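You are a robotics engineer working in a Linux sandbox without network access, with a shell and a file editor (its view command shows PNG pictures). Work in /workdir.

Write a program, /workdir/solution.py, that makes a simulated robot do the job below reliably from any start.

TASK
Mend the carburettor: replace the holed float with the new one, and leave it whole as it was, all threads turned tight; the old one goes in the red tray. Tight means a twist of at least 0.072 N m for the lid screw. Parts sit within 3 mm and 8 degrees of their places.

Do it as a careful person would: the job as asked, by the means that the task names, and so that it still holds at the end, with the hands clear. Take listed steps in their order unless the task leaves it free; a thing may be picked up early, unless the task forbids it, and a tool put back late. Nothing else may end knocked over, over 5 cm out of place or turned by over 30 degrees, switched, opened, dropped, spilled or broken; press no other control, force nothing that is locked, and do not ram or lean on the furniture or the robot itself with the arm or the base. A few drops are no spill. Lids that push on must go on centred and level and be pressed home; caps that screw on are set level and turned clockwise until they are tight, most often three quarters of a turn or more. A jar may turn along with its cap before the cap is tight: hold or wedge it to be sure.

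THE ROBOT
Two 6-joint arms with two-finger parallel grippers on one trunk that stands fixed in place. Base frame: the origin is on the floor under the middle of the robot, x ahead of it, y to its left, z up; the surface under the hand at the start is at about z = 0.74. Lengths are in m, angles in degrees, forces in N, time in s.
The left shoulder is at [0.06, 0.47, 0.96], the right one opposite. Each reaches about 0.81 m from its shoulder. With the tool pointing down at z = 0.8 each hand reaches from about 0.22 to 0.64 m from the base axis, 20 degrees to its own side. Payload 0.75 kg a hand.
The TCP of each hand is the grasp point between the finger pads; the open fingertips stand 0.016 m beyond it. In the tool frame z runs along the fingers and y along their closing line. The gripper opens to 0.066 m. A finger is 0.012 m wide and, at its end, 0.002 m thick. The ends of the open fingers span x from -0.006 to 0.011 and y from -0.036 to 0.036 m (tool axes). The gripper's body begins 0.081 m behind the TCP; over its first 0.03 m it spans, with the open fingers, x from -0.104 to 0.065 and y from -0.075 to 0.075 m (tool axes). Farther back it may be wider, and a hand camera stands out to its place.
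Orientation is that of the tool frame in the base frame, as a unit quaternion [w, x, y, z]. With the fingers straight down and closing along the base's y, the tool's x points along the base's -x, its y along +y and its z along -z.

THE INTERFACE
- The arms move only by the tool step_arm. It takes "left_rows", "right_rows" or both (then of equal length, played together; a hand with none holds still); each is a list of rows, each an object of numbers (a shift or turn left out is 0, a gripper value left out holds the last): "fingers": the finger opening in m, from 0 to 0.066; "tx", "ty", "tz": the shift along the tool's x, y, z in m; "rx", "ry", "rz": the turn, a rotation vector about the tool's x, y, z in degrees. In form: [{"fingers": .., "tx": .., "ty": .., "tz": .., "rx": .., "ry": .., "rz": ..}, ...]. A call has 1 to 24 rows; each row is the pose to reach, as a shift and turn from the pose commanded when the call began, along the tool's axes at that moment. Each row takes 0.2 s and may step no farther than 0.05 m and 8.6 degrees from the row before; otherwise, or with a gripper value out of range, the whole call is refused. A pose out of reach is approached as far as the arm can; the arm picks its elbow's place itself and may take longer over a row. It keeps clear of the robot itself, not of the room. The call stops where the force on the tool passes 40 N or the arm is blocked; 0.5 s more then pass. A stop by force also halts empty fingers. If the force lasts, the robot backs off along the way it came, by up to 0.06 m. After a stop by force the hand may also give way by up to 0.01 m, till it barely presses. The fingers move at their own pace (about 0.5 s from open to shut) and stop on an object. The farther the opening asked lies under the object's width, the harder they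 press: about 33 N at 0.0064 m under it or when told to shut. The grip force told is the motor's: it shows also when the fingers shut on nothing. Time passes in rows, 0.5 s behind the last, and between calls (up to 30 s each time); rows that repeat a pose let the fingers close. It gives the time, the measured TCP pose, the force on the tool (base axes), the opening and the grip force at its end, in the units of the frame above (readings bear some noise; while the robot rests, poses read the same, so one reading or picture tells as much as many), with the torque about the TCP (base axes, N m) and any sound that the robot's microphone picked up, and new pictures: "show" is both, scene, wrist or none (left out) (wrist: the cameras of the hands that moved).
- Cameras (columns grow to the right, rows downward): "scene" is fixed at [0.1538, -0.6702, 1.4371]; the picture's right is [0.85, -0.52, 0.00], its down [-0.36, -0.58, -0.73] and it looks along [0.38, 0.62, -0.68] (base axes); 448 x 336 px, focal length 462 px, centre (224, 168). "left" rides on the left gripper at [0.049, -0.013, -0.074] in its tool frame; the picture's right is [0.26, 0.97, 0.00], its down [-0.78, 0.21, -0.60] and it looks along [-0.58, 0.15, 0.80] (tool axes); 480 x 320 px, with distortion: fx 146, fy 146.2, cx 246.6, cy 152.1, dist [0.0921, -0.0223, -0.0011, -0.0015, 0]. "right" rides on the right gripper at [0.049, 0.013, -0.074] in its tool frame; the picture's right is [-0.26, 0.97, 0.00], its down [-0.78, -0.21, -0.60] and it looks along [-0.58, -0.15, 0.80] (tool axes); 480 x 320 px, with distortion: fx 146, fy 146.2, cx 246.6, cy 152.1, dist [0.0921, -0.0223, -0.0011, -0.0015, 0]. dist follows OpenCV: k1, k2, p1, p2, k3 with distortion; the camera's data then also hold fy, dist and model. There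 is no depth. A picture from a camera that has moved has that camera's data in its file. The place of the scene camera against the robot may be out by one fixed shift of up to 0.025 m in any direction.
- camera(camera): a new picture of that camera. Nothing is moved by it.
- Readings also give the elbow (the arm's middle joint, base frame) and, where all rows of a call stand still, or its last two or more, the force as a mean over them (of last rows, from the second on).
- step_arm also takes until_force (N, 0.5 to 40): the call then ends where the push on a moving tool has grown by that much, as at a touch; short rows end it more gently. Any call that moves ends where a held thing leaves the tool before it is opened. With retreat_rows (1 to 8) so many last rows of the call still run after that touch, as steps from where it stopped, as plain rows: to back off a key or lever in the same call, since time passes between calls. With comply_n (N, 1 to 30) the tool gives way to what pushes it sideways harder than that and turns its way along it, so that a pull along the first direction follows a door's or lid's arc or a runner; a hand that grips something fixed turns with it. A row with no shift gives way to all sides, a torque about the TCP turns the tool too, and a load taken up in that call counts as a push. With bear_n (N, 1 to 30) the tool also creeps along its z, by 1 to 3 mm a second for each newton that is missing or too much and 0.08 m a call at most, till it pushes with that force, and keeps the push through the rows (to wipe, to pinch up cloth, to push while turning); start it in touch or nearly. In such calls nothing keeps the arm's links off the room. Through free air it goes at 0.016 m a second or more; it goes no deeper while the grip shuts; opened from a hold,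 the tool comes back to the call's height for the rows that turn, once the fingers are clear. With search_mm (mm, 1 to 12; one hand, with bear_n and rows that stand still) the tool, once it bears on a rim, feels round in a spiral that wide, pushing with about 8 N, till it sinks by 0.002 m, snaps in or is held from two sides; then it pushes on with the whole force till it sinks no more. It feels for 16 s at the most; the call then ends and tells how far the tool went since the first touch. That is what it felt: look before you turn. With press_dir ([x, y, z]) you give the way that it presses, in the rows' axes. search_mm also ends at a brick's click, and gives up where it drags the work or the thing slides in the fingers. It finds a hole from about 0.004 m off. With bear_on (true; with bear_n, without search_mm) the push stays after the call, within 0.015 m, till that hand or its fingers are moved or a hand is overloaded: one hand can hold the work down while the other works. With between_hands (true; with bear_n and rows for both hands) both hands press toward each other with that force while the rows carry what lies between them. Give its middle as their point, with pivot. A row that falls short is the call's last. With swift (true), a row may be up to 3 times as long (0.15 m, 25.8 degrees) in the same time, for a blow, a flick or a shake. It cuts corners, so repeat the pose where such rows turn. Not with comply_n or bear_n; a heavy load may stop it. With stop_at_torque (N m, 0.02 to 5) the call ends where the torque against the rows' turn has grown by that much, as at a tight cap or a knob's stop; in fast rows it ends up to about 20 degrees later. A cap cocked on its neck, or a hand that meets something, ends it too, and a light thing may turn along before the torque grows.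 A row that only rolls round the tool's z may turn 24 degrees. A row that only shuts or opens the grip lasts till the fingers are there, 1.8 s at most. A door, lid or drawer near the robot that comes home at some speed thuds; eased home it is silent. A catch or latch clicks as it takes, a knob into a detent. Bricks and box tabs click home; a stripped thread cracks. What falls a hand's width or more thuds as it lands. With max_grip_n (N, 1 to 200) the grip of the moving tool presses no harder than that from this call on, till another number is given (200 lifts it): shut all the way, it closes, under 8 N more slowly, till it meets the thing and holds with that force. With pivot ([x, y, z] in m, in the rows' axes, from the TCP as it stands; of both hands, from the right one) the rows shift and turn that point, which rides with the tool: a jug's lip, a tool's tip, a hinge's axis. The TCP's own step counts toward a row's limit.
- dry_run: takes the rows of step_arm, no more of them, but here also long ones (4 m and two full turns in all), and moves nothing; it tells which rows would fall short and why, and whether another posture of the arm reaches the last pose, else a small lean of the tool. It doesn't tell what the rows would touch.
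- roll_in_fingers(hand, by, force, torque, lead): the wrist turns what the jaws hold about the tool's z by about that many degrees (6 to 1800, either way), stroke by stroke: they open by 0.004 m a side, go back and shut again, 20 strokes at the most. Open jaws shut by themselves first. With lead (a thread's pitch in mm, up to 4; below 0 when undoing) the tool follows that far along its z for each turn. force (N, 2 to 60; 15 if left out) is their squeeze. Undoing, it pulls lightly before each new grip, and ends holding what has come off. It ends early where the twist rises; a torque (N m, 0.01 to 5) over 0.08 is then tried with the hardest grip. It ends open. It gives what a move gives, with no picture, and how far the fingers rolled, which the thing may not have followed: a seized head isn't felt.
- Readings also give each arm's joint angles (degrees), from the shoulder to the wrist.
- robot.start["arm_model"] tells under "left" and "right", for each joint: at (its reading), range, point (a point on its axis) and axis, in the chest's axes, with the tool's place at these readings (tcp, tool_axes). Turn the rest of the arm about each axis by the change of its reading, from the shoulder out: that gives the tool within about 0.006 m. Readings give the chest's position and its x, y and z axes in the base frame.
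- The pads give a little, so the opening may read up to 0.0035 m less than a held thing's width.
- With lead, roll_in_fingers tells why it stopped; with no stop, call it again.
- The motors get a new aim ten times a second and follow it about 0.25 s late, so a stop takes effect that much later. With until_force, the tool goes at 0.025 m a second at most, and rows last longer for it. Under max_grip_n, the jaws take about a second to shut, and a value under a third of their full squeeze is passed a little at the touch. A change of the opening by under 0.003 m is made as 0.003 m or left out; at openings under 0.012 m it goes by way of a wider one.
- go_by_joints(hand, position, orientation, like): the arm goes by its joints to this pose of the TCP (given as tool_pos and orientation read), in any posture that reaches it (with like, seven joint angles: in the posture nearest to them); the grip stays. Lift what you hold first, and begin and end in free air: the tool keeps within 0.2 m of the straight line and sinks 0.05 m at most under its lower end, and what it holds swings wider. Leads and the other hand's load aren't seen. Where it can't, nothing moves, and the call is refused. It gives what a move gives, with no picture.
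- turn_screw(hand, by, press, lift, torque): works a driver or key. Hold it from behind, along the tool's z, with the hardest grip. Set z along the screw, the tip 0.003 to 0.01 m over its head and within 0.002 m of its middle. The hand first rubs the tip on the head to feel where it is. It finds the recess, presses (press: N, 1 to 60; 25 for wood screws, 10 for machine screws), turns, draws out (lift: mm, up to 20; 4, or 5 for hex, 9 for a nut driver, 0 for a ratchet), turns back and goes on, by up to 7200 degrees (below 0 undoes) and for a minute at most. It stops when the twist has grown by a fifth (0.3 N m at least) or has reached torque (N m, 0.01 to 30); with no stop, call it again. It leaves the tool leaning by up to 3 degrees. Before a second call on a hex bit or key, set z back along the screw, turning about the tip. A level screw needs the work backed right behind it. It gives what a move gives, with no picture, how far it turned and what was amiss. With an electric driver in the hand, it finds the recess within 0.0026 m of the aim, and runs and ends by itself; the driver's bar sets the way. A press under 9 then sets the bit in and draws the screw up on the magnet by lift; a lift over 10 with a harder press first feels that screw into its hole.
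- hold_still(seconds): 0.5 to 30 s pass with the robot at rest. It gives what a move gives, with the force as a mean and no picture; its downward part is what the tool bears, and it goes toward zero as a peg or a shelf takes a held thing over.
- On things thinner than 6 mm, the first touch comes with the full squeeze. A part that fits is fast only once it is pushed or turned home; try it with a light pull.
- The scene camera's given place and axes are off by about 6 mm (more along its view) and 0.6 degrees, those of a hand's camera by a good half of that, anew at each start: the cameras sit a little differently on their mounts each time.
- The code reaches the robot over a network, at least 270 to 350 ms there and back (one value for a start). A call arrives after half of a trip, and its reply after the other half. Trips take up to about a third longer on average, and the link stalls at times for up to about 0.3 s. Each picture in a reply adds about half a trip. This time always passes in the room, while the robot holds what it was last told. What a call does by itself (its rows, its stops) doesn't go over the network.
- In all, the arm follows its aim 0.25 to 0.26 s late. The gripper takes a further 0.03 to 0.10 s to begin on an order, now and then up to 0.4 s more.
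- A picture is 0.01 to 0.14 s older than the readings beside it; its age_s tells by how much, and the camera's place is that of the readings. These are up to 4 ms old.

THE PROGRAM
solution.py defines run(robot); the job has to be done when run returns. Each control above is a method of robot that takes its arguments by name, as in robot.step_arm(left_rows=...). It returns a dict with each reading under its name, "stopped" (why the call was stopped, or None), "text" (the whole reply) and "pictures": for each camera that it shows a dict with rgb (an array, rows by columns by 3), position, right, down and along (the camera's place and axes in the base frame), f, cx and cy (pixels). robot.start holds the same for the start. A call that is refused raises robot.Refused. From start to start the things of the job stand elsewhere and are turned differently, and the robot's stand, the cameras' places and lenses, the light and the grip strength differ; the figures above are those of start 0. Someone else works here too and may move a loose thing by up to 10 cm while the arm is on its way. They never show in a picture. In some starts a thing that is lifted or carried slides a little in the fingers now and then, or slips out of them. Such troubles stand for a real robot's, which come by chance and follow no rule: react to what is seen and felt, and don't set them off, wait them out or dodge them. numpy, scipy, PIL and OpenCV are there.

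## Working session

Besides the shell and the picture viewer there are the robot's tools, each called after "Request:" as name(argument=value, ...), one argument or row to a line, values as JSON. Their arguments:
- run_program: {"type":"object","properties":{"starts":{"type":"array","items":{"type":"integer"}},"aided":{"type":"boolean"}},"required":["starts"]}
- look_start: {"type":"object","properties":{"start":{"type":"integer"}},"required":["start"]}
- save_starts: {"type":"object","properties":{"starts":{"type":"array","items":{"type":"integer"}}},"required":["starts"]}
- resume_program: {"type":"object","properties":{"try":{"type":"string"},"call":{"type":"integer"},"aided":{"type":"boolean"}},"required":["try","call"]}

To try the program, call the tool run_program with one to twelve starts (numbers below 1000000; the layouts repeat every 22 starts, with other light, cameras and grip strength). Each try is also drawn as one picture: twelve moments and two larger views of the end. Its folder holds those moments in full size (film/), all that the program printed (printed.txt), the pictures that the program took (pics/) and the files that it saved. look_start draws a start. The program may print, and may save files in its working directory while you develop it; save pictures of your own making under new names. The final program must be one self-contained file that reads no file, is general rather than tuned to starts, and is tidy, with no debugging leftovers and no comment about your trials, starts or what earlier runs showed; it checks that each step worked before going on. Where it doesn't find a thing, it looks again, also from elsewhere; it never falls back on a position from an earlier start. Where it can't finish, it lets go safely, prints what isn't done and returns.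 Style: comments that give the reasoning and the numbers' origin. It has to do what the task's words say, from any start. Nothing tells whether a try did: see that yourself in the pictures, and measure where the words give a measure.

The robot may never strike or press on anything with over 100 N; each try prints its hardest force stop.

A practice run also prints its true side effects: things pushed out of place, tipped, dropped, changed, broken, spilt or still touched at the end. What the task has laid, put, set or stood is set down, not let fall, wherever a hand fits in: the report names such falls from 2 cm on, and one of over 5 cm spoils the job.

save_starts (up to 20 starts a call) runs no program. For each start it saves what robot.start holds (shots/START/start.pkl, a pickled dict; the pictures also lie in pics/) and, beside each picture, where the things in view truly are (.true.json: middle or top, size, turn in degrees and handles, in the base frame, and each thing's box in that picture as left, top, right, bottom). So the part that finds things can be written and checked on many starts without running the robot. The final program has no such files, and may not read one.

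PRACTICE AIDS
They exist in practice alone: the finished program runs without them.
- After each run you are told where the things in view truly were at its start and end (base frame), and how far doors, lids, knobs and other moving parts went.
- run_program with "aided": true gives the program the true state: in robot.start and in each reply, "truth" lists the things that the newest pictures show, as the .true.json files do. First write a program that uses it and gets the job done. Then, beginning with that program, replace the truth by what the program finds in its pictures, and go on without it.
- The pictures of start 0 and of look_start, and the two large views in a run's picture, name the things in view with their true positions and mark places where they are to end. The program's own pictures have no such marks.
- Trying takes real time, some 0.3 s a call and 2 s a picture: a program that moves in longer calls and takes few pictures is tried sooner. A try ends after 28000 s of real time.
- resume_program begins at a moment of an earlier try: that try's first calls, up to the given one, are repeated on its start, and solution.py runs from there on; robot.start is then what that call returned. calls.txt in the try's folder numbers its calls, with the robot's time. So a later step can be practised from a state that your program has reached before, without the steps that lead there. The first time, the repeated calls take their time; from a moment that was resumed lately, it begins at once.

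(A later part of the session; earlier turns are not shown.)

```bash
cd /workdir; cat src/c_models.py src/e_things.py
```

```text
# -------------------------------------------------------------------- models
# Sizes in mm, measured by fitting these shapes to close pictures from many sides.
# The work frame has its origin on the bench under the middle of the float
# chamber, x toward the brass cap, y along the lid's two screws and z up.

RIM = 64.0         # top of the chamber's flange, where the lid lies
LID_TOP = 5.0      # above the rim: the face under the screw heads
BOSS_TOP = 25.0    # above the rim: the boss that the lid is lifted by
SCREW_Y = 31.0     # the screws stand this far to either side
SPIGOT = 4.0       # how far the lid reaches into the chamber


def diamond(radius, ear, low, high):
    return np.vstack([drum(radius, low, high)] + [drum(ear, low, high, 0, y, 16) for y in (-SCREW_Y, SCREW_Y)])


def pipe(*stations):
    """Part of the air passage, along y, from (radius, y) stations."""
    return np.vstack([ring(r, y, 52, 46, 16)[:, [0, 2, 1]] for r, y in stations])


BODY = [
    Solid(box((-36, 81), (-51.9, 61.2), (0, 4.7)), "blue"),
    *[Solid(drum(5.9, 4.7, 8.8, x, y, 12), "grey") for x in (-25.5, 15.6) for y in (-41.5, 51)],
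    Solid(box((32.8, 71.8), (42.5, 51.4), (4.7, 64)), "blue"),
    Solid(drum(15, 4.7, 26), "blue", outline=False),
    Solid(drum(23.2, 25.4, 53), "grey"),
    Solid(diamond(23.5, 6.7, 53, RIM), "grey"),
    Solid(drum(14.8, 80.1, 86.8, 52.1, -0.3), "brass"),
    Solid(drum(2.8, 86, 99, 52, 0, 8), "brass", outline=False),
    Solid(drum(12.5, 45, 81, 52, 0, 16), "grey", outline=False),
    Solid(pipe((15.5, 42), (15.5, -25))),
    Solid(pipe((15.5, -22), (21, -44))),
    Solid(box((15, 45), (-9, 9), (30, 52))),
]

# The lid's frame lies in its under face.
LID = [
    Solid(diamond(23.5, 7, 0, LID_TOP), "grey"),
    Solid(drum(11.5, LID_TOP, BOSS_TOP), "grey"),
    Solid(drum(3.5, BOSS_TOP, 36, sides=16), "brass", outline=False),
]
SEAT = shift(z=RIM * MM)


# A screw's frame lies in the under face of its head.
SHANK = 10.0
HEAD_RADIUS = 4.1
SCREW = [Solid(np.vstack([drum(HEAD_RADIUS, 0, 2.8, sides=24), ring(3, 4.9, sides=24)]), "brass"),
         Solid(drum(2.2, -SHANK, 0, sides=16), "brass")]

# The frames of these lie in their under faces.
FLOAT = [Solid(np.vstack([ring(15.5, 0), drum(17, 1.5, 24.5), ring(15.5, 26)]), "brass"),
         Solid(drum(5.2, 26, 47), "brass")]
DULL_FLOAT = [Solid(s.points / MM) for s in FLOAT]
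CHAMBER_FLOOR = 30.0
TRAY = [Solid(np.vstack([box((-55, 55), (-41, 41), (0, 22)), box((-51, 51), (-45, 45), (0, 22))]), "red")]
TRAY_FLOOR = 4.0
BLOCK_TOP = 12.0
BLOCK = [Solid(np.vstack([box((-35, 35), (-13.5, 13.5), (0, BLOCK_TOP)),
                          box((-32.5, 32.5), (-16, 16), (0, BLOCK_TOP))]), "wood")]
BLOCK_HOLE = 18.0  # its two holes lie this far from its middle
BLOCK_LIFT = 2.7   # a screw's head stands this far over it


def moved(solids, T):
    return [Solid(apply(T, s.points) / MM, s.colour, s.outline) for s in solids]


# A finger in the tool's frame, with its pad in the plane y = 0.
TIP = 16 * MM  # the fingertips stand this far beyond the TCP
FINGER_EDGES = MM * np.array([
    [(9.1, 3.2, 13.1), (14.1, 13.0, -11.0)],    # along its back
    [(6.5, 0.2, 16.0), (0.9, 0.1, 15.8)],       # across its tip
    [(-1.9, 0.2, 13.8), (-16.0, 4.1, -26.0)],   # along its pad, far from the camera
])
FINGER_HULLS = [
    np.vstack([box((-2, 9.5), (-1, 3), (17,)), box((-16, 17), (2, 18), (-20,))]),
    np.vstack([box((-16, 17), (2, 18), (-20,)), box((-24, 26), (5, 45), (-42,)), box((25,), (4, 45), (-25,))]),
    box((-30, 26), (4, 45), (-42, -80)),
]
FINGERS = {side: [Solid(hull * (1, side, 1)) for hull in FINGER_HULLS] for side in (-1, 1)}


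def finger_outline(picture, mount, opening):
    """Points along the fingers' straight edges (tool frame), with their outward normals in the picture."""
    points, normals = [], []
    to_camera = inverse(mount)
    for side in (-1, 1):
        for (a, b), count, outward in zip(FINGER_EDGES, (14, 4, 20), (-side, side, side)):
            line = (np.linspace(a, b, count) + (0, opening / 2, 0)) * (1, side, 1)
            along = unit(np.gradient(picture.project(apply(to_camera, line)), axis=0))
            points.append(line)
            normals.append(along[:, ::-1] * (-1, 1) * outward)
    return np.vstack(points), np.vstack(normals)


def fit_mount(nominal, shots):
    """Find the camera's true place on the hand from (picture, opening) shots of the fingers.

    The fingers are darker than nearly everything behind them. Returns the mount
    and the share of their outline that was matched.
    """
    def mount_of(values):
        return shift(*values[3:]) @ nominal @ small_move(np.r_[values[:3], 0, 0, 0])

    # A mount is off by up to about 10 mm, too far to match edges at once: try a grid first.
    steps = np.arange(-12, 12.1, 1.5) * MM
    grid = np.stack(np.meshgrid(steps, steps, steps), -1).reshape(-1, 3)
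    score = -(grid ** 2).sum(1) / (12 * MM) ** 2
    for picture, opening in shots:
        points, normals = finger_outline(picture, nominal, opening)
        pixels = picture.project(apply(inverse(nominal), points[None] - grid[:, None]))
        light = cv2.GaussianBlur(np.log(picture.rgb.mean(2) + 15), (0, 0), 1.0)
        rise = picture.sample(pixels + 2 * normals, light) - picture.sample(pixels - 2 * normals, light)
        score += np.clip(rise, -0.1, 0.4).sum(1)
    values = np.r_[0, 0, 0, grid[np.argmax(score)]]

    prior = np.diag(1 / np.array([np.radians(0.3)] * 3 + [4 * MM] * 3) ** 2)
    for reach in (4, 3, 2, 2):
        matches = []
        for picture, opening in shots:
            points, normals = finger_outline(picture, mount_of(values), opening)
            pixels = picture.project(apply(inverse(mount_of(values)), points))
            offsets = np.arange(-reach - 1.5, reach + 1.51, 0.5)
            light = picture.profiles(pixels, normals, offsets).mean(2)
            rise = light[:, 4:] - light[:, :-4]
            index = np.argmax(rise[:, 1:-1], 1) + 1
            edges = pixels + normals * (offsets[index + 2] + peak_offsets(rise, index, 0.5))[:, None]
            found = picture.shows(pixels) & (rise.max(1) > 6)
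            matches.append((picture, points[found], edges[found], normals[found]))

        def misses(v):
            to_camera = inverse(mount_of(v))
            return np.concatenate([((picture.project(apply(to_camera, points)) - edges) * normals).sum(1)
                                   for picture, points, edges, normals in matches])

        values, _, _ = robust_steps(misses, values, prior, reach / 8)
    return mount_of(values), (np.abs(misses(values)) < 0.7).sum() / (len(shots) * len(points))


# --------------------------------------------------------------------- things

class Thing:
    """A loose thing: its shape, how it is gripped, and where it is."""

    def __init__(self, name, solids, grip_height=0.0, pad=(0, 0, 0), width=0.0, opening=0.0, foot=0.0):
        self.name, self.solids = name, solids
        self.grip_height = grip_height * MM  # this point of its axis goes to ...
        self.pad = np.array(pad) * MM        # ... this point between the fingertips
        self.width, self.opening = width * MM, opening * MM
        self.foot = foot * MM                # how far it reaches below its frame
        points = np.vstack([solid.points for solid in solids])
        self.size = np.ptp(points, axis=0)
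        self.radius = np.linalg.norm(points[:, :2], axis=1).max()
        self.pose = None   # where it stands, if that is known
        self.hold = None   # its pose in the tool, while a hand has it
        self.yaw = 0.0     # as last seen, to tell its two alike ends apart
        self.seated = False  # in its place on the carburettor

    def grip_point(self, T):
        return apply(T, (0, 0, self.grip_height))


class Screw(Thing):
    PITCH = 0.7 * MM   # an M4 thread
    TRAVEL = 3.5 * MM  # how far the head rises until the thread lets go

    def __init__(self, side):
        # The fingertips, which are centred at x = 3 mm, come down to 1.7 mm above the head's under face.
        super().__init__("left screw" if side > 0 else "right screw", SCREW, 3.7, (3, 0, 14), 7.7, 14)
        self.side = side
        self.lift = 0.0    # of its head over the lid
        self.rest = None   # height of the pads as the fingertips rest on the lid beside it
        self.arm = None    # the one that turns it
        self.parked = False  # in the block


class Bench:
    """What is known of the bench and the things on it, and how the hand cameras find it out."""

    CELL = 5 * MM
    # Points to look at, round the carburettor, when searching.
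    VIEWS = MM * np.array([(0, 0), (20, 130), (30, -150), (-130, 0), (110, 120), (110, -90),
                           (-120, 160), (-100, -200), (40, 240), (60, -260)])

    def __init__(self):
        self.lid = Thing("lid", LID, 17, (2, 0, 11), 22.5, 40, SPIGOT)
        self.old_float = Thing("holed float", DULL_FLOAT, 40, (2, 0, 9), 10.2, 25)
        self.new_float = Thing("new float", FLOAT, 40, (2, 0, 9), 10.2, 30)
        self.block = Thing("screw block", BLOCK, 7.5, (3, 0, 14), 31.5, 60)
        self.tray = Thing("red tray", TRAY)
        self.screws = [Screw(-1), Screw(1)]
        self.things = [self.lid, self.old_float, self.new_float, self.block, self.tray, *self.screws]
        self.lid.pose, self.old_float.pose = SEAT, shift(z=CHAMBER_FLOOR * MM)
        for thing in (self.lid, self.old_float, *self.screws):
            thing.seated = True
        xs, ys = np.arange(-0.3, 0.2, self.CELL), np.arange(-0.35, 0.35, self.CELL)
        self.cells = np.stack(np.meshgrid(xs, ys, [0.0], indexing="ij"), -1)[:, :, 0]
        self.bare = np.zeros(self.cells.shape[:2], bool)

    # -- where things are

    def lid_hole(self, screw):
        return SEAT @ shift(y=screw.side * SCREW_Y * MM, z=LID_TOP * MM)

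    def block_hole(self, screw):
        return self.block.pose @ shift(x=screw.side * BLOCK_HOLE * MM, z=BLOCK_TOP * MM)

    def place_of(self, arm, thing):
        if thing is arm.held:
            return arm.tool() @ thing.hold
        if thing in self.screws and thing.seated:
            return self.lid_hole(thing) @ shift(z=thing.lift)
        if thing in self.screws and thing.parked and self.block.pose is not None:
            return self.block_hole(thing) @ shift(z=BLOCK_LIFT * MM)
        return thing.pose

    def solids(self, arm, *without):
        """The known things in the frame of an arm's camera."""
        to_camera = inverse(arm.camera())
        places = [(thing, self.place_of(arm, thing)) for thing in self.things if thing not in without]
        return [(solid, to_camera @ T) for thing, T in places if T is not None for solid in thing.solids]

    def surroundings(self, arm, *without):
        """All that may hide something or stand behind it."""
        to_camera = inverse(arm.camera())
        return self.solids(arm, *without) + [(solid, to_camera) for solid in BODY] + arm.fingers()

    # -- looking

    def locate(self, arm, picture, reaches):
        """Learn the arm's true pose from the carburettor, which is bolted down."""
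        if self.lid.seated:
            return arm.locate(picture, BODY + moved(LID, self.lid.pose), self.solids(arm, self.lid), reaches)
        return arm.locate(picture, BODY, self.solids(arm), reaches)

    def look(self, arm):
        picture = arm.look()
        picture.located = any(self.locate(arm, picture, reaches).used for reaches in ((4, 3, 2), (9, 6, 4, 3, 2)))
        picture.names = colour_names(picture, arm.camera())
        if arm.tool()[2, 3] > 0.13:
            self.map_bare(arm, picture)
        return picture

    def find_carburettor(self, arm):
        """Put the work frame on the blue patch that has the carburettor's outline.

        The engine's base and the leaflet's drawings are blue too, but fail the outline.
        """
        picture, camera = arm.look(), arm.camera()
        names = colour_names(picture, camera)
        best, most = None, 40
        for plate, length, width in patches(picture, camera, names == "blue", 0.005, gap=9):
            if 0.07 < length < 0.2 and width > 0.04:
                trial = copy.copy(arm)
                trial.origin = arm.origin + (plate[:3, 3] - BODY[0].points.mean(0)) * (1, 1, 0)
                fit = self.locate(trial, picture, (12, 8, 5, 3, 2))
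                if fit.used and fit.matched > most:
                    best, most = trial, fit.matched
        if best:
            arm.origin, arm.error, arm.doubt = best.origin, best.error, best.doubt
        return best is not None

    def fit_thing(self, arm, picture, thing, guess, spread, reaches):
        """The pose of a thing near a guess and how much outline bears it out; None if it isn't there."""
        riders = [screw for screw in self.screws if screw.parked] if thing is self.block else []
        others, to_camera = self.surroundings(arm, thing, *riders), inverse(arm.camera())
        fit = fit_model(picture, thing.solids, lambda v: to_camera @ guess @ small_move(v), spread, others, reaches)
        T = guess @ small_move(fit.values)
        scene = [(solid, to_camera @ T) for solid in thing.solids] + others
        if fit.matched >= 12 and fit.share >= 0.6 and colour_share(picture, picture.names, scene,
                                                                    len(thing.solids)) >= 0.55:
            return T, fit.matched
        return None

    def spot(self, arm, picture, thing):
        """Find a thing that stands on the bench: where it was last, or else anywhere in the picture."""
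        def standing(T, yaw):
            return shift(T[0, 3], T[1, 3], thing.foot + np.clip(T[2, 3] - thing.foot, -2 * MM, 2 * MM)) @ turn("z", yaw)

        # The arm's idea of the bench's height is good to 2 mm, of its level to a third of a degree.
        spread = [0.005, 0.005, 0.15, 8 * MM, 8 * MM, 2 * MM]
        found = []
        if thing.pose is not None:
            found.append(self.fit_thing(arm, picture, thing, standing(thing.pose, thing.yaw), spread, (6, 4, 3, 2)))
        if not any(found):
            long_way = 90 * (thing.size[1] > thing.size[0] + MM)
            mask = picture.names == thing.solids[0].colour
            for patch, length, width in patches(picture, arm.camera(), mask, thing.size[2] / 2):
                sizes = np.array([length, width]) / np.sort(thing.size[:2])[::-1]
                if 0.6 < sizes.min() and sizes.max() < 2.2 and np.linalg.norm(patch[:2, 3]) < 0.36:
                    yaw = thing.yaw + wrap(yaw_of(patch) - long_way - thing.yaw, 180)
                    found.append(self.fit_thing(arm, picture, thing, standing(patch @ shift(z=thing.foot), yaw), spread, (8, 5, 3, 2)))
        if any(found):
            thing.pose = max(filter(None, found), key=lambda result: result[1])[0]
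            thing.yaw = yaw_of(thing.pose)
        return any(found)

    def find(self, arm, thing):
        """Look round the bench for a thing, beginning where it was last."""
        last = [] if thing.pose is None else [thing.pose[:2, 3]]
        for point in last + list(self.VIEWS):
            arm.travel(arm.view_of(point, 0.2), fingers=None if arm.held else 0.02)
            if self.spot(arm, self.look(arm), thing):
                return
        thing.pose = None
        raise Failure(f"the {thing.name} is nowhere to be seen")

    def fit_hold(self, arm, picture):
        """Measure how the held thing sits in the fingers. The pads leave it free to slide and to tip between them."""
        thing = arm.held
        about = shift(*thing.pad)
        # Tipping and sliding along the line of sight look much alike, so it counts
        # as upright as it was picked up unless that leaves the outline unexplained.
        stages = [(0.015, (3, 2, 2)), (0.3, (8, 5, 3, 2, 2))]
        others, spacing, needed = self.surroundings(arm, thing), 2.0, 15
        if thing in self.screws:
            # It is too small for its tipping to show, and the fingers' rough hulls would mask it.
            stages, others, spacing = stages[:1], others[:-len(arm.fingers())], 1.0
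        if thing is self.lid:
            stages, needed = [(tipping, (6,) + reaches) for tipping, reaches in stages], 30

        def hold(v):
            return about @ small_move(v) @ inverse(about) @ thing.hold

        for tipping, reaches in stages:
            spread = [0.003, tipping, 0.12 if thing is self.lid else 0.01, 2 * MM, 0.3 * MM, 1.2 * MM]
            fit = fit_model(picture, thing.solids, lambda v: inverse(arm.mount) @ hold(v), spread, others, reaches, spacing)
            if fit.matched >= needed and fit.share >= 0.6:
                thing.hold = hold(fit.values)
                return True
        return False

    def check_lid(self, arm):
        """Whether the lid lies flat on the chamber with its holes over the threads, to half a millimetre."""
        self.lid.seated = False
        picture = self.look(arm)
        self.lid.seated = True
        to_camera = inverse(arm.camera())
        fit = fit_model(picture, LID, lambda v: to_camera @ SEAT @ small_move(v),
                        [0.05, 0.05, 0.15, 1.5 * MM, 1.5 * MM, 2 * MM], self.surroundings(arm, self.lid), (7, 4, 3, 2, 2))
        off = small_move(fit.values)
        home = (picture.located and fit.matched >= 30 and abs(yaw_of(off)) < 1.3 and tilt_of(off) < 3
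                and np.linalg.norm(off[:3, 3]) < 2 * MM)
        self.lid.pose = SEAT if home else SEAT @ off
        return home

    def head_lift(self, arm, picture, hole):
        """How far a screw's head stands over the mouth of a hole; None if there is no head.

        The head is some 12 pixels wide and full of highlights, so the middle of its
        brass patch says more than its edges do: it is good to about 0.5 mm.
        """
        lifts = np.arange(-3, 9, 0.1) * MM
        middles = apply(inverse(arm.camera()) @ hole, np.outer(lifts + 1.7 * MM, (0, 0, 1)))
        pixels = picture.project(middles)
        steps = np.arange(-14, 14.01, 0.25)
        window = pixels[len(lifts) // 2] + np.stack(np.meshgrid(steps, steps), -1)
        shades = picture.sample(window, chroma(cv2.GaussianBlur(picture.rgb, (0, 0), 0.6)))
        yellow = shades[..., 0] - shades[..., 1]
        count, index = cv2.connectedComponents((yellow > np.median(yellow) + 0.45).astype(np.uint8))
        radius = picture.focal[0] * HEAD_RADIUS * MM / middles[0, 2]
        for k in range(1, count):
            patch = cv2.moments(cv2.convexHull(window[index == k].astype(np.float32)))
            if 0.5 < patch["m00"] / (np.pi * radius ** 2) < 1.6:
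                misses = np.linalg.norm(pixels - np.array([patch["m10"], patch["m01"]]) / patch["m00"], axis=1)
                if misses.min() < 2:
                    return lifts[np.argmin(misses)]
        return None

    # -- free room

    def map_bare(self, arm, picture):
        """Note which cells of the bench show nothing but bench."""
        points = apply(inverse(arm.camera()), self.cells.reshape(-1, 3))
        pixels = picture.project(points)
        seen = np.flatnonzero(picture.shows(pixels) & (points[:, 2] > 0.1) & (np.linalg.norm(points, axis=1) < 0.45))
        solids = self.surroundings(arm)
        for margin in ((5, 5), (5, -5), (-5, 5), (-5, -5), (0, 0)):  # known things' edges blur into the bench
            seen = seen[first_hits(picture.rays(pixels[seen] + margin), solids)[0] < 0]
        # The screwdriver's shaft mirrors the bench's colour, but shows as a thin line.
        light = picture.rgb.mean(2).astype(np.uint8)
        line = np.abs(np.log((cv2.GaussianBlur(light, (3, 3), 0) + 10.0) / (cv2.medianBlur(light, 15) + 10.0))) > 0.2
        plain = cv2.erode(((picture.names == "bench") & ~line).astype(np.uint8), np.ones((3, 3), np.uint8))
        columns, rows = pixels[seen].round().astype(int).T
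        self.bare.flat[seen] = plain[rows, columns]

    def room(self, moving):
        """For each cell, the distance to the nearest thing other than `moving`, or to what hasn't been seen."""
        room = cv2.distanceTransform(np.pad(self.bare, 1).astype(np.uint8), cv2.DIST_L2, 5)[1:-1, 1:-1] * self.CELL
        for thing in self.things:
            if thing is not moving and thing.pose is not None:
                beyond = np.abs(apply(inverse(thing.pose), self.cells)[..., :2]) - thing.size[:2] / 2
                room = np.minimum(room, np.linalg.norm(np.maximum(beyond, 0), axis=-1))
        return room

    def free_spot(self, thing, arms):
        """A free place for a thing, as easy as may be for the given arms to reach."""
        room, needed = self.room(thing), max(thing.radius, 0.025) + 0.01
        # The hand needs more room beside the carburettor, which is taller than the fingers are long.
        near = np.linalg.norm(self.cells - BODY[0].points.mean(0), axis=-1)
        cost = 0.3 * near + 3 * np.maximum(0.14 - near, 0) - np.minimum(room, needed + 0.025)
        cost += sum(3 * np.maximum(arm.distance(self.cells) - UPRIGHT_REACH + 0.02, 0) for arm in arms)
        cost[(room < needed) | (self.cells[..., 0] > 0.04)] = np.inf  # the leaflet stands behind
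        if np.isinf(cost.min()):
            return None
        return shift(*self.cells.reshape(-1, 3)[np.argmin(cost)]) @ shift(z=thing.foot)
```

```bash
cd /workdir; cat src/b_vision.py; cat exp/harness.py; cat tools/mk.py
```

```text
# ------------------------------------------------------------------ pictures

# Typical colours as (log red/green, log blue/green). Only differences between
# them are used, so brightness and a camera's colour cast drop out.
CHROMA = {
    "bench": (-0.17, -0.12), "blue": (-0.25, 0.30), "grey": (0.0, 0.03),
    "brass": (0.20, -0.85), "red": (1.00, -0.10), "wood": (0.17, -0.22),
}


def chroma(rgb):
    logs = np.log(rgb + 10.0)  # the offset keeps the grain of dark pixels small
    return np.stack([logs[..., 0] - logs[..., 1], logs[..., 2] - logs[..., 1]], -1)


class Picture:
    """One picture with its lens, and the camera's place by the readings."""

    def __init__(self, data):
        self.rgb = np.asarray(data["rgb"], np.float32)
        self.focal = np.array([data["f"], data.get("fy", data["f"])], float)
        self.centre = np.array([data["cx"], data["cy"]], float)
        self.dist = np.array(data.get("dist", np.zeros(5)), float)
        self.size = np.array(self.rgb.shape[1::-1])
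        u, _, vt = np.linalg.svd(np.stack([data["right"], data["down"], data["along"]], 1))
        self.read = pose(u @ vt, data["position"])

    def project(self, points):
        """Pixels of points given in the camera's frame."""
        depth = np.maximum(points[..., 2], 1e-4)
        x, y = points[..., 0] / depth, points[..., 1] / depth
        k1, k2, p1, p2, k3 = self.dist
        r2 = np.minimum(x * x + y * y, 4.0)  # the lens formula folds back beyond
        gain = 1 + r2 * (k1 + r2 * (k2 + r2 * k3))
        bent = [x * gain + 2 * p1 * x * y + p2 * (r2 + 2 * x * x),
                y * gain + 2 * p2 * x * y + p1 * (r2 + 2 * y * y)]
        return np.stack(bent, -1) * self.focal + self.centre

    def rays(self, pixels):
        """Directions (with z = 1) of pixels in the camera's frame."""
        pixels = np.asarray(pixels, float)
        rays = np.concatenate([(pixels - self.centre) / self.focal, np.ones(pixels.shape[:-1] + (1,))], -1)
        for _ in range(8):
            rays[..., :2] += 0.9 * (pixels - self.project(rays)) / self.focal
        return rays

    def shows(self, pixels, margin=3):
        return np.all((pixels > margin) & (pixels < self.size - 1 - margin), -1)

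    def sample(self, pixels, image=None):
        """Values at a two-dimensional array of pixels."""
        pixels = pixels.astype(np.float32)
        image = self.rgb if image is None else image
        return cv2.remap(image, pixels[..., 0], pixels[..., 1], cv2.INTER_LINEAR,
                         borderMode=cv2.BORDER_REPLICATE)

    def profiles(self, pixels, normals, offsets):
        """Colours across an edge, averaged over three pixels along it."""
        line = pixels[:, None] + normals[:, None] * offsets[None, :, None]
        along = (normals[:, ::-1] * (1, -1))[:, None]
        return sum(self.sample(line + k * along) for k in (-1, 0, 1)) / 3


class Solid:
    """A convex piece of a thing, in the thing's frame.

    Its colour is a key of CHROMA, or None where it only hides what is behind.
    """

    def __init__(self, points, colour=None, outline=True):
        self.points = np.asarray(points, float) * MM
        self.colour = colour
        self.outline = outline and colour is not None
        self.planes = np.unique(ConvexHull(self.points).equations.round(7), axis=0)

    def depth(self, origin, rays):
        """How far along each ray the solid begins; infinite where it is missed."""
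        slope = rays @ self.planes[:, :3].T
        room = -(self.planes[:, :3] @ origin + self.planes[:, 3])
        reach = room / np.where(np.abs(slope) < 1e-12, 1e-12, slope)
        enter = np.where(slope < 0, reach, 0.0).max(1)
        leave = np.where(slope >= 0, reach, np.inf).min(1)
        return np.where(enter < leave, enter, np.inf)


def ring(radius, z, x=0.0, y=0.0, sides=32, phase=0.0):
    a = np.radians(phase) + np.arange(sides) * 2 * np.pi / sides
    return np.c_[x + radius * np.cos(a), y + radius * np.sin(a), np.full(sides, float(z))]


def drum(radius, low, high, x=0.0, y=0.0, sides=32, phase=0.0):
    return np.vstack([ring(radius, z, x, y, sides, phase) for z in (low, high)])


def box(xs, ys, zs):
    return np.array([(x, y, z) for x in xs for y in ys for z in zs], float)


def first_hits(rays, solids):
    """Index of the solid that each ray meets first, or -1. Solids: (solid, pose in camera)."""
    depths = [solid.depth(inverse(T)[:3, 3], rays @ T[:3, :3]) for solid, T in solids]
    return np.where(np.isfinite(np.min(depths, 0)), np.argmin(depths, 0), -1), np.min(depths, 0)


def silhouette(picture, solid, T, spacing):
    """Samples on the outline of a solid at pose T: corner pairs, shares between them, normals."""
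    points = apply(T, solid.points)
    if points[:, 2].min() < 0.005:
        return np.zeros((0, 2), int), np.zeros(0), np.zeros((0, 2))
    flat = points[:, :2] / points[:, 2:]
    hull = ConvexHull(flat).vertices
    pairs = np.c_[hull, np.roll(hull, -1)]
    lengths = np.linalg.norm(flat[pairs[:, 1]] - flat[pairs[:, 0]], axis=1) * picture.focal[0]
    ends = np.cumsum(lengths)
    at = np.linspace(0, ends[-1], int(np.clip(ends[-1] / spacing, 12, 400)), endpoint=False) + 1e-6
    side = np.searchsorted(ends, at)
    pairs, share = pairs[side], 1 - (ends[side] - at) / lengths[side]
    a, b = points[pairs[:, 0]], points[pairs[:, 1]]
    spot = a + (b - a) * share[:, None]
    along = unit(picture.project(spot + 1e-5 * unit(b - a)) - picture.project(spot))
    return pairs, share, along[:, ::-1] * (1, -1)


def on_solid(solid, pairs, share):
    a, b = solid.points[pairs[:, 0]], solid.points[pairs[:, 1]]
    return a + (b - a) * share[:, None]


def peak_offsets(curves, index, step):
    """Where between the samples the peak at each index lies, by a parabola."""
    rows = np.arange(len(index))
    a, b, c = curves[rows, index - 1], curves[rows, index], curves[rows, index + 1]
    return step * np.clip(0.5 * (a - c) / np.minimum(a - 2 * b + c, -1e-9), -1, 1)


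def find_edges(picture, pixels, normals, contrast, reach):
    """Offsets along the normals to where the colour changes by about `contrast`.

    Chroma picks the right edge, since shadows and highlights hardly show in it.
    Blur biases chroma toward the darker side, so the exact place is then taken
    from the plain colours, which blur mixes evenly.
    """
    offsets = np.arange(-reach - 4, reach + 4.01, 0.5)
    colours = picture.profiles(pixels, normals, offsets)
    size = np.linalg.norm(contrast, axis=1)
    inner = (chroma(colours) * (contrast / size[:, None] ** 2)[:, None]).sum(2)
    inner = cv2.blur(inner, (3, 1))
    drop = np.zeros_like(inner)
    drop[:, 3:-3] = inner[:, :-6] - inner[:, 6:]
    liking = np.where(np.abs(offsets) <= reach, 1 - 0.4 * (offsets / reach) ** 2, 0)
    index = np.argmax(np.maximum(drop, 0) * liking + 1e-9 * liking, 1)
    rows = np.arange(len(index))
    found = drop[rows, index] > 0.22
    step = unit(colours[rows, index - 4] - colours[rows, index + 4])
    mixed = (colours * step[:, None]).sum(2)
    fall = np.zeros_like(mixed)
    fall[:, 2:-2] = mixed[:, :-4] - mixed[:, 4:]
    near = np.abs(offsets[None] - offsets[index][:, None]) <= 1.01
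    index = np.argmax(np.where(near, fall, -np.inf), 1)
    return offsets[index] + peak_offsets(fall, index, 0.5), found


def outline_points(picture, solids, count, reach, spacing=3.0):
    """Match the outlines of the first `count` solids with edges in the picture.

    Only stretches count that are in sight and stand against another colour.
    Returns, for each such sample, its solid, corner pair and share, the pixel
    of the matching edge, the normal there, and whether an edge was found.
    """
    parts = []
    for k, (solid, T) in enumerate(solids[:count]):
        if solid.outline:
            pairs, share, normals = silhouette(picture, solid, T, spacing)
            parts.append((np.full(len(share), k), pairs, share, normals, apply(T, on_solid(solid, pairs, share))))
    owner, pairs, share, normals, points = (np.concatenate(column) for column in zip(*parts))
    pixels = picture.project(points)
    colours = np.array([CHROMA.get(solid.colour, (np.nan, np.nan)) for solid, _ in solids] + [CHROMA["bench"]])
    good = picture.shows(pixels, 5)
    if good.any():
        inside, _ = first_hits(picture.rays(pixels - 0.7 * normals), solids)
        deeper, _ = first_hits(picture.rays(pixels - 2.0 * normals), solids)
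        outside, behind = first_hits(picture.rays(pixels + 0.7 * normals), solids)
        farther, _ = first_hits(picture.rays(pixels + 2.5 * normals), solids)
        contrast = colours[owner] - colours[outside]
        good &= (inside == owner) & (behind > points[:, 2] - 0.002) & (np.linalg.norm(contrast, axis=1) > 0.1)
        good &= np.all(colours[deeper] == colours[owner], 1) & np.all(colours[farther] == colours[outside], 1)
    owner, pairs, share, normals, pixels = (a[good] for a in (owner, pairs, share, normals, pixels))
    if not good.any():
        return owner, pairs, share, pixels, normals, np.zeros(0, bool)
    offsets, found = find_edges(picture, pixels, normals, contrast[good], reach)
    return owner, pairs, share, pixels + normals * offsets[:, None], normals, found


class Fit:
    """Outcome of laying a model on a picture."""

    def __init__(self, values, information, pull, matched, seen):
        self.values = values            # the fitted unknowns
        self.information = information  # what the edges alone tell of them ...
        self.pull = pull                # ... as normal equations about `values`
        self.matched = matched          # outline samples with an edge within a pixel
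        self.seen = seen                # outline samples in sight
        self.share = matched / max(seen, 1)


def robust_steps(misses, values, prior, scale, steps=4):
    """Gauss-Newton steps on pixel misses, with Cauchy weights against wrong matches."""
    for _ in range(steps):
        miss = misses(values)
        slopes = np.array([(misses(values + 1e-6 * e) - miss) / 1e-6 for e in np.eye(len(values))]).T
        # Neighbouring samples err alike, so about four of them count as one.
        weighted = slopes.T / (4 * (scale ** 2 + miss ** 2))
        information, pull = weighted @ slopes, -weighted @ miss
        step = np.linalg.solve(information + prior, pull - prior @ values)
        values = values + step
    return values, information, pull - information @ step


def fit_model(picture, solids, place, spread, others=(), reaches=(4, 3, 2), spacing=3.0):
    """Fit the unknowns of place(unknowns), the pose of `solids` in the camera's frame.

    The unknowns are expected about zero with covariance (or deviations) `spread`.
    `others` are solids with known poses that hide the model or stand behind it.
    """
    spread = np.asarray(spread, float)
    prior = np.linalg.inv(spread if spread.ndim == 2 else np.diag(spread ** 2))
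    values = np.zeros(len(prior))
    for reach in reaches:
        scene = [(solid, place(values)) for solid in solids] + list(others)
        owner, pairs, share, edges, normals, found = outline_points(picture, scene, len(solids), reach, spacing)
        if found.sum() < 5:
            return Fit(values, np.zeros_like(prior), np.zeros_like(values), 0, len(found))
        points = np.zeros((len(owner), 3))
        for k in set(owner):
            points[owner == k] = on_solid(solids[k], pairs[owner == k], share[owner == k])

        def misses(v):
            return ((picture.project(apply(place(v), points)) - edges) * normals).sum(1)[found]

        values, information, pull = robust_steps(misses, values, prior, max(0.4, reach / 5))
    return Fit(values, information, pull, int((np.abs(misses(values)) < 1).sum()), len(found))


def colour_names(picture, camera):
    """For each pixel, the key of CHROMA that it comes nearest to.

    The colour cast is taken from the bench, which fills most of the view under the camera.
    """
    shades = chroma(cv2.GaussianBlur(picture.rgb, (0, 0), 0.7))
    steps = np.arange(-0.25, 0.25, 0.01)
    ground = np.stack(np.meshgrid(steps, steps, [0.0]), -1).reshape(-1, 3) + np.r_[camera[:2, 3], 0]
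    pixels = picture.project(apply(inverse(camera), ground))
    samples = picture.sample(pixels[None], shades)[0][picture.shows(pixels)]
    samples = samples[samples.sum(1) < -0.08]  # greenish ones only
    bench = np.array(CHROMA["bench"])
    for radius in (0.2, 0.12, 0.07, 0.07):
        near = np.linalg.norm(samples - bench, axis=1) < radius
        if near.any():
            bench = np.median(samples[near], 0)
    palette = np.array(list(CHROMA.values())) - CHROMA["bench"] + bench
    return np.array(list(CHROMA))[np.argmin(np.linalg.norm(shades[:, :, None] - palette, axis=3), 2)]


def patches(picture, camera, mask, height, gap=1):
    """Lay each patch of a mask on a level plane: gives its pose (x along it), length and width.

    Patches less than `gap` pixels apart count as one.
    """
    mask = cv2.morphologyEx(mask.astype(np.uint8), cv2.MORPH_OPEN, np.ones((3, 3), np.uint8))
    count, index = cv2.connectedComponents(cv2.dilate(mask, np.ones((gap, gap), np.uint8)))
    for k in range(1, count):
        rays = picture.rays(np.argwhere((index == k) & (mask > 0))[:, ::-1]) @ camera[:3, :3].T
        if len(rays) >= 15 and unit(rays)[:, 2].max() < -0.15:
            points = camera[:3, 3] + rays * (height - camera[2, 3]) / rays[:, 2:]
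            (x, y), (length, width), yaw = cv2.minAreaRect(points[:, :2].astype(np.float32))
            if width > length:
                length, width, yaw = width, length, yaw + 90
            yield shift(x, y) @ turn("z", yaw), length, width


def colour_share(picture, names, solids, count):
    """How much of what should be in sight of the first `count` solids has their colour."""
    points = np.vstack([apply(T, s.points.mean(0) + share * (s.points - s.points.mean(0)))
                        for s, T in solids[:count] for share in (0.4, 0.8)])
    pixels = picture.project(points)
    pixels = pixels[picture.shows(pixels) & (points[:, 2] > 0)]
    if len(pixels) == 0:
        return 0.0
    owner, _ = first_hits(picture.rays(pixels), solids)
    own = (owner >= 0) & (owner < count)
    columns, rows = pixels[own].round().astype(int).T
    return np.sum(names[rows, columns] == [solids[k][0].colour for k in owner[own]]) / max(own.sum(), 1)


# ======================= development harness (not part of the final program)
import pickle, io, base64, zlib, functools, traceback
np.set_printoptions(precision=1, suppress=True, linewidth=220)
class H: truth=[]; n=0; time=0; origin=None; pics=0; job=None; depth=0
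class Counted:
    def __init__(s,robot): s.__dict__['r']=robot
    def __getattr__(s,k):
        v=getattr(s.r,k)
        if k in('start','Refused'): return v
        def f(**a):
            H.n+=1; r=v(**a); H.time=r.get('time',H.time); H.reply=r
            if r.get('truth') and k=='camera': H.truth=r['truth']
            if k!='camera' and (r.get('sound') or (r.get('stopped') and 'until_force' not in a)): say('!!',r.get('sound'),r.get('stopped'))
            return r
        return f
def say(*a): print(f'{H.n:4d} {H.time:6.0f} '+' '*H.depth,*a)
def mm(T): return (T[:3,3]*1000).round(1)
def show(T): return f"{mm(T)} yaw {yaw_of(T@DOWN):.0f} lean {tilt_of(T@DOWN):.1f}"
TN={'lid':'float chamber lid','holed float':'holed float','new float':'new float','screw block':'screw block','red tray':'red tray','left screw':'lid screw','right screw':'lid screw'}
MID={'lid':17,'holed float':26,'new float':26,'screw block':6,'red tray':11,'left screw':-2.7,'right screw':-2.7}
def vs(thing,T):
    if T is None: return 'None'
    c=apply(T,(0,0,MID[thing.name]*MM))*1000
    s=f'{thing.name} est {c} y{yaw_of(T):.0f} t{tilt_of(T):.0f}'
    ts=[t for t in H.truth if t['name']==TN[thing.name] and 'centre' in t]
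    if ts and H.origin is not None:
        t=min(ts,key=lambda t:np.linalg.norm((np.array(t['centre'])-H.origin)*1000-c))
        s+=f" ERR {c-(np.array(t['centre'])-H.origin)*1000} true y{t['yaw']:.0f} t{t['tilt']}"
    return s
def after(cls,name,f):
    g=getattr(cls,name)
    @functools.wraps(g)
    def w(*a,**k):
        r=g(*a,**k); f(r,*a,**k); return r
    setattr(cls,name,w)
def traced(cls,name):
    g=getattr(cls,name)
    @functools.wraps(g)
    def w(s,*a,**k):
        say('>',name,*[getattr(x,'name',getattr(x,'hand',x if isinstance(x,(int,float)) else '')) for x in a]); H.depth+=1
        try: return g(s,*a,**k)
        finally: H.depth-=1
    setattr(cls,name,w)
_look=Arm.look
def look(arm):
    p=_look(arm); p.before=arm.tool(); p.n=H.n
    cv2.imwrite(f'p{H.n:04d}.png',p.rgb[:,:,::-1].astype(np.uint8))
    if H.origin is None:
        for t in H.truth:
            if t['name']=='float chamber lid' and 'centre' in t: H.origin=np.r_[t['centre'][:2],.74]
    return p
Arm.look=look
def dumps(obj):
    class P(pickle.Pickler):
        def persistent_id(s,o):
            if isinstance(o,Counted): return 'robot'
            if isinstance(o,type) and globals().get(o.__name__) is o: return o.__name__
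    b=io.BytesIO(); P(b).dump(obj); return zlib.compress(b.getvalue())
def loads(b,robot=None):
    class U(pickle.Unpickler):
        def persistent_load(s,i): return robot if i=='robot' else globals()[i]
    return U(io.BytesIO(zlib.decompress(b))).load()
def on_locate(f,b,arm,p,reaches): p.fit=f
after(Bench,'locate',on_locate)
def on_look(p,b,arm):
    say('look',arm.hand[0],show(arm.tool()),f'{p.fit.matched}/{p.fit.seen}',p.located,'corr',(arm.tool()-p.before)[:3,3]*1000,round(angle_of(inverse(p.before)@arm.tool()),1))
    open(f'p{H.n:04d}.st','wb').write(dumps((b,arm,{k:v for k,v in p.__dict__.items() if k not in('rgb','names','fit')},H.truth,H.origin)))
after(Bench,'look',on_look)
after(Bench,'find_carburettor',lambda r,b,arm:say('carb',r,arm.hand,(arm.origin-arm.error[6:9])*1000,arm.error[:6]))
after(Bench,'spot',lambda r,b,arm,p,t:say('spot',r,vs(t,t.pose) if r else t.name))
after(Bench,'fit_hold',lambda r,b,arm,p:say('hold',r,apply(arm.held.hold,(0,0,arm.held.grip_height))*1000,vs(arm.held,arm.tool()@arm.held.hold)))
def on_lift(r,b,arm,p,h):
    s=b.screws[int(h[1,3]>0)]; say('lift',None if r is None else round(r*1000,1),'expected',round(s.lift*1000,1),vs(s,h@shift(z=r or 0)))
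after(Bench,'head_lift',on_lift)
after(Bench,'check_lid',lambda r,b,arm:say('lid check',r,vs(b.lid,b.lid.pose)))
after(Job,'straddle',lambda r,j,arm,s,h:say('straddle',r,(apply(arm.tool(),s.pad)-h[:3,3])*1000))
_swivel=Arm.swivel
def swivel(arm,point,spot,deg,fingers,pace=20.):
    r=_swivel(arm,point,spot,deg,fingers,pace)
    if VERB: say('sw',round(deg),(apply(arm.tool(),point)-spot)*1000,round(tilt_of(arm.tool()@DOWN),1),arm.opening,np.round(r[arm.hand+'_ft_force']))
    return r
Arm.swivel=swivel
VERB=0
def on_wind(r,j,arm,s,sense,n,pace=20):
    if H.origin is not None and (pace<20 or n==8):
        arm.robot.camera(camera=arm.hand); say('  wound',round(arm.grip,1),vs(s,j.bench.lid_hole(s)))
after(Job,'wind',on_wind)
after(Bench,'free_spot',lambda r,b,t,a:say('free',None if r is None else mm(r)))
after(Job,'lower',lambda r,j,arm,T,b:say('lowered',round(r*1000,1),'miss',arm.miss(T)[3:]*1000))
after(Job,'grip',lambda r,j,arm,t,T:say('grip',arm.opening,arm.grip,show(arm.tool()),apply(t.hold,(0,0,t.grip_height))*1000))
after(Job,'draw_out',lambda r,j,arm,s:say('draw',r,arm.opening,show(arm.tool())))
_fm=fit_mount
def fit_mount(n,s):
    r=_fm(n,s); say('mount',(r[0]-n)[:3,3]*1000,round(r[1],2)); return r
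for n in 'use park calibrate pick set_down set_aside put_in_tray fit_in move_aside plant wind release free_hand'.split():
    if n!='use': traced(Job,n)
traced(Bench,'find')
_settle=Arm.settle
def settle(arm,T,*a,**k):
    n=H.n; r=_settle(arm,T,*a,**k)
    if not r: say('unsettled',H.n-n,arm.miss(T)[3:]*1000,np.degrees(arm.miss(T)[:3]))
    return r
Arm.settle=settle
_move=Arm.move
def move(arm,T,fingers=None,pace=.025,**k):
    before=arm.tool(); r=_move(arm,T,fingers,pace,**k)
    if arm.held is not None and isinstance(arm.held,Screw) and pace==.002:
        tip=lambda T:apply(T@arm.held.hold,(0,0,-.01))*1000
        say('peck from',tip(before)-tip(T),'to',tip(arm.tool())-tip(T))
    return r
Arm.move=move
CP=None; STOP=99
_run=run
def run(robot):
    robot=Counted(robot)
    if CP: job,k0,H.n,H.origin=loads(base64.b64decode(CP),robot)
    else: job,k0=Job(robot),0
    H.job=job
    try:
        for k,step in enumerate(job.steps()):
            if k<k0: continue
            if k>=STOP: return
            open(f'cp{k:02d}_{H.n}.st','wb').write(dumps((job,k,H.n,H.origin)))
            say('=====',k,step[0]); job.persist(*step[1:])
        say('DONE')
    except (Failure,robot.Refused) as e:
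        say('FAILED',repr(e)); print(traceback.format_exc()[-900:])
    job.free_hand(); job.park(job.arm)
_drive=Arm.drive
def drive(arm,path,leads,fingers=None,touching=False,**k):
    j,l,b,T=arm.joints,arm.lead.copy(),arm.read,arm.tool()
    r=_drive(arm,path,leads,fingers,touching,**k)
    g=arm.solve(arm.forward(j)[0]@inverse(b)@arm.read,arm.joints)
    with open('drives.pkl','ab') as f: pickle.dump(dict(n=H.n,hand=arm.hand,j=j,lead=l,path=np.array(path),leads=np.array(leads),gone=(arm.joints if g is None else g)-j,touch=touching,stop=r['stopped'],held=arm.held and arm.held.name,T0=T,T1=arm.tool(),f=r[arm.hand+'_ft_force'],k=k),f)
    return r
Arm.drive=drive
import sys,glob,base64
s=''.join(open(f).read() for f in sorted(glob.glob('/workdir/src/*.py')))
a=sys.argv[1:]
if a!=['final']:
    s+=open('/workdir/exp/harness.py').read()
    for x in a:
        if x.endswith('.st'): s+=f"CP={base64.b64encode(open(x,'rb').read())!r}\n"
        elif '=' in x: s+=x+'\n'
        else: s+=open(f'/workdir/exp/{x}.py').read()
open('/workdir/solution.py','w').write(s); compile(s,'s','exec')
```

```bash
cd /workdir; ls runs | tail -30; cat exp/ik.py exp/ring.py exp/bear.py; cat tools/dr.py; diff src_047/d_arm.py src/d_arm.py; diff src_047/f_job.py src/f_job.py
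```

```text
030_start6
031_start0
032_start0
033_start0
034_start0
035_start0
036_start0
037_start0
038_start44
039_start0
040_start0
041_start0
042_start0
043_start0
044_start0
045_start0
046_start0
047_start0
048_start1
048_start18
048_start2
048_start44
049_start0
049_start1
049_start18
049_start44
050_start1
050_start18
051_start1
051_start44

def run(robot):
    robot=Counted(robot); job=Job(robot); arm=job.arms[0]; b=job.bench
    job.use(arm); np.set_printoptions(precision=2)
    screw=b.screws[1]; hole=b.lid_hole(screw)
    arm.travel(job.at_head(arm,screw,hole,.03,90),.014)
    aim=arm.joints+arm.lead; j0=arm.joints.copy(); aim0=aim.copy()
    def go(tag,changes,still=2):
        nonlocal aim
        A=inverse(arm.forward(aim)[0]); rows=[]
        for c in list(changes)+[changes[-1]]*still:
            six=as_six(A@arm.forward(aim+c)[0])
            rows.append(dict(zip(("rx","ry","rz","tx","ty","tz"),map(float,np.r_[np.degrees(six[:3]),six[3:]]))))
        r=arm.play(rows); aim=aim+changes[-1]
        T,S=arm.forward(arm.joints); R=T[:3,:3].T
        tau=S.T@np.r_[R@np.array(r['right_wrist_torque']),R@np.array(r['right_ft_force'])]*180/np.pi
        print(tag,'aim',aim-aim0,'j',arm.joints-j0,'tau',tau)
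    e=np.eye(6)
    for k in range(12): go('pitch',[e[4]*.1])
    for k in range(8): go('roll',[e[5]*.15])
    for k in range(10): go('sh',[e[1]*-.15])
    for k in range(4):
        s=(-1)**k; c=s*np.array([0,1.8,2,0,-2,0])
        go('big',[c*.5,c*.7,c*.85,c*.95,c]); go(' kick',[e[5]*4,e[5]*0]); go(' kick',[e[5]*4,e[5]*0])
    for k in range(20): print()

def run(robot):
    robot=Counted(robot); job=Job(robot); arm=job.arms[0]; b=job.bench
    job.use(arm); np.set_printoptions(precision=2)
    screw=b.screws[1]; hole=b.lid_hole(screw); job.inspect(arm,screw)
    def series(tag):
        j0,r0=arm.joints,arm.read; out=[]; t0=H.time
        for k in range(7):
            r=robot.hold_still(seconds=.5 if k<5 else 3); arm.take(r)
            g=arm.solve(arm.forward(j0)[0]@inverse(r0)@arm.read,arm.joints)-j0
            out.append([H.time-t0,g[1],g[2],g[4],r['right_ft_force'][0]])
        out=np.array(out); print(tag,j0[1:3],'\n  sh',out[:,1],'\n  el',out[:,2],'\n  fx',out[:,4])
    for k in range(4):
        T=job.at_head(arm,screw,hole,[.03,.014][k%2],-90*arm.side)
        r=arm.move(T,pace=.005); say('vert',k,arm.miss(T)[3:]*1000,r['right_ft_force']); series(k); say('  then',arm.miss(T)[3:]*1000)

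def run(robot):
    robot=Counted(robot); job=Job(robot); arm=job.arms[0]; b=job.bench
    job.use(arm)
    rng=np.random.default_rng(1)
    for screw in b.screws:
        hole=b.lid_hole(screw); job.inspect(arm,screw)
        for k in range(8):
            T=job.at_head(arm,screw,hole,[.03,.014][k%2],-90*arm.side)
            arm.move(T,pace=[.003,.006][k//4]); say('vert',k,arm.miss(T)[3:]*1000)
        for bear in (0,.35,.7):
            Arm.BEAR=bear; job.inspect(arm,screw); job.straddle(arm,screw,hole); out=[]
            for k in range(6):
                for deg,f in ((-90*arm.side+44-yaw_of(arm.tool()@DOWN),.014),(-88,0)):
                    arm.swivel(screw.pad,hole[:3,3],deg,f)
                    out.append(np.r_[(apply(arm.tool(),screw.pad)-hole[:3,3])*1000,tilt_of(arm.tool()@DOWN)])
            out=np.array(out); print('BEAR',bear,screw.name,'z',out[:,2],'xy',np.linalg.norm(out[:,:2],axis=1),'tilt',out[:,3])
    job.free_hand()
    for k in range(20): print()
from st import *
def drives(d):
    out=[];f=open(glob.glob(f'/workdir/runs/{d}/drives.pkl')[0],'rb')
    while True:
        try: out.append(pickle.load(f))
        except EOFError: return out
30a31
>     BEAR = 0.7
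300c301,305
<         leads = [self.DEAD_BAND * np.clip(step / 0.05, -1, 1) for step in np.diff(path, axis=0)]
---
>         # Shoulder and elbow lean downward within their dead bands, so that the hand does not creep up.
>         rise = self.forward(first)[1][5] * (0, -1, -1, 0, 0, 0)
>         down = -self.BEAR * self.DEAD_BAND[1] * rise / abs(rise[1])
>         leads = [down + self.DEAD_BAND * np.clip(step / 0.05, -1, 1) for step in np.diff(path, axis=0)]
>         # The first row does not move, so it lasts until the fingers are there.
```

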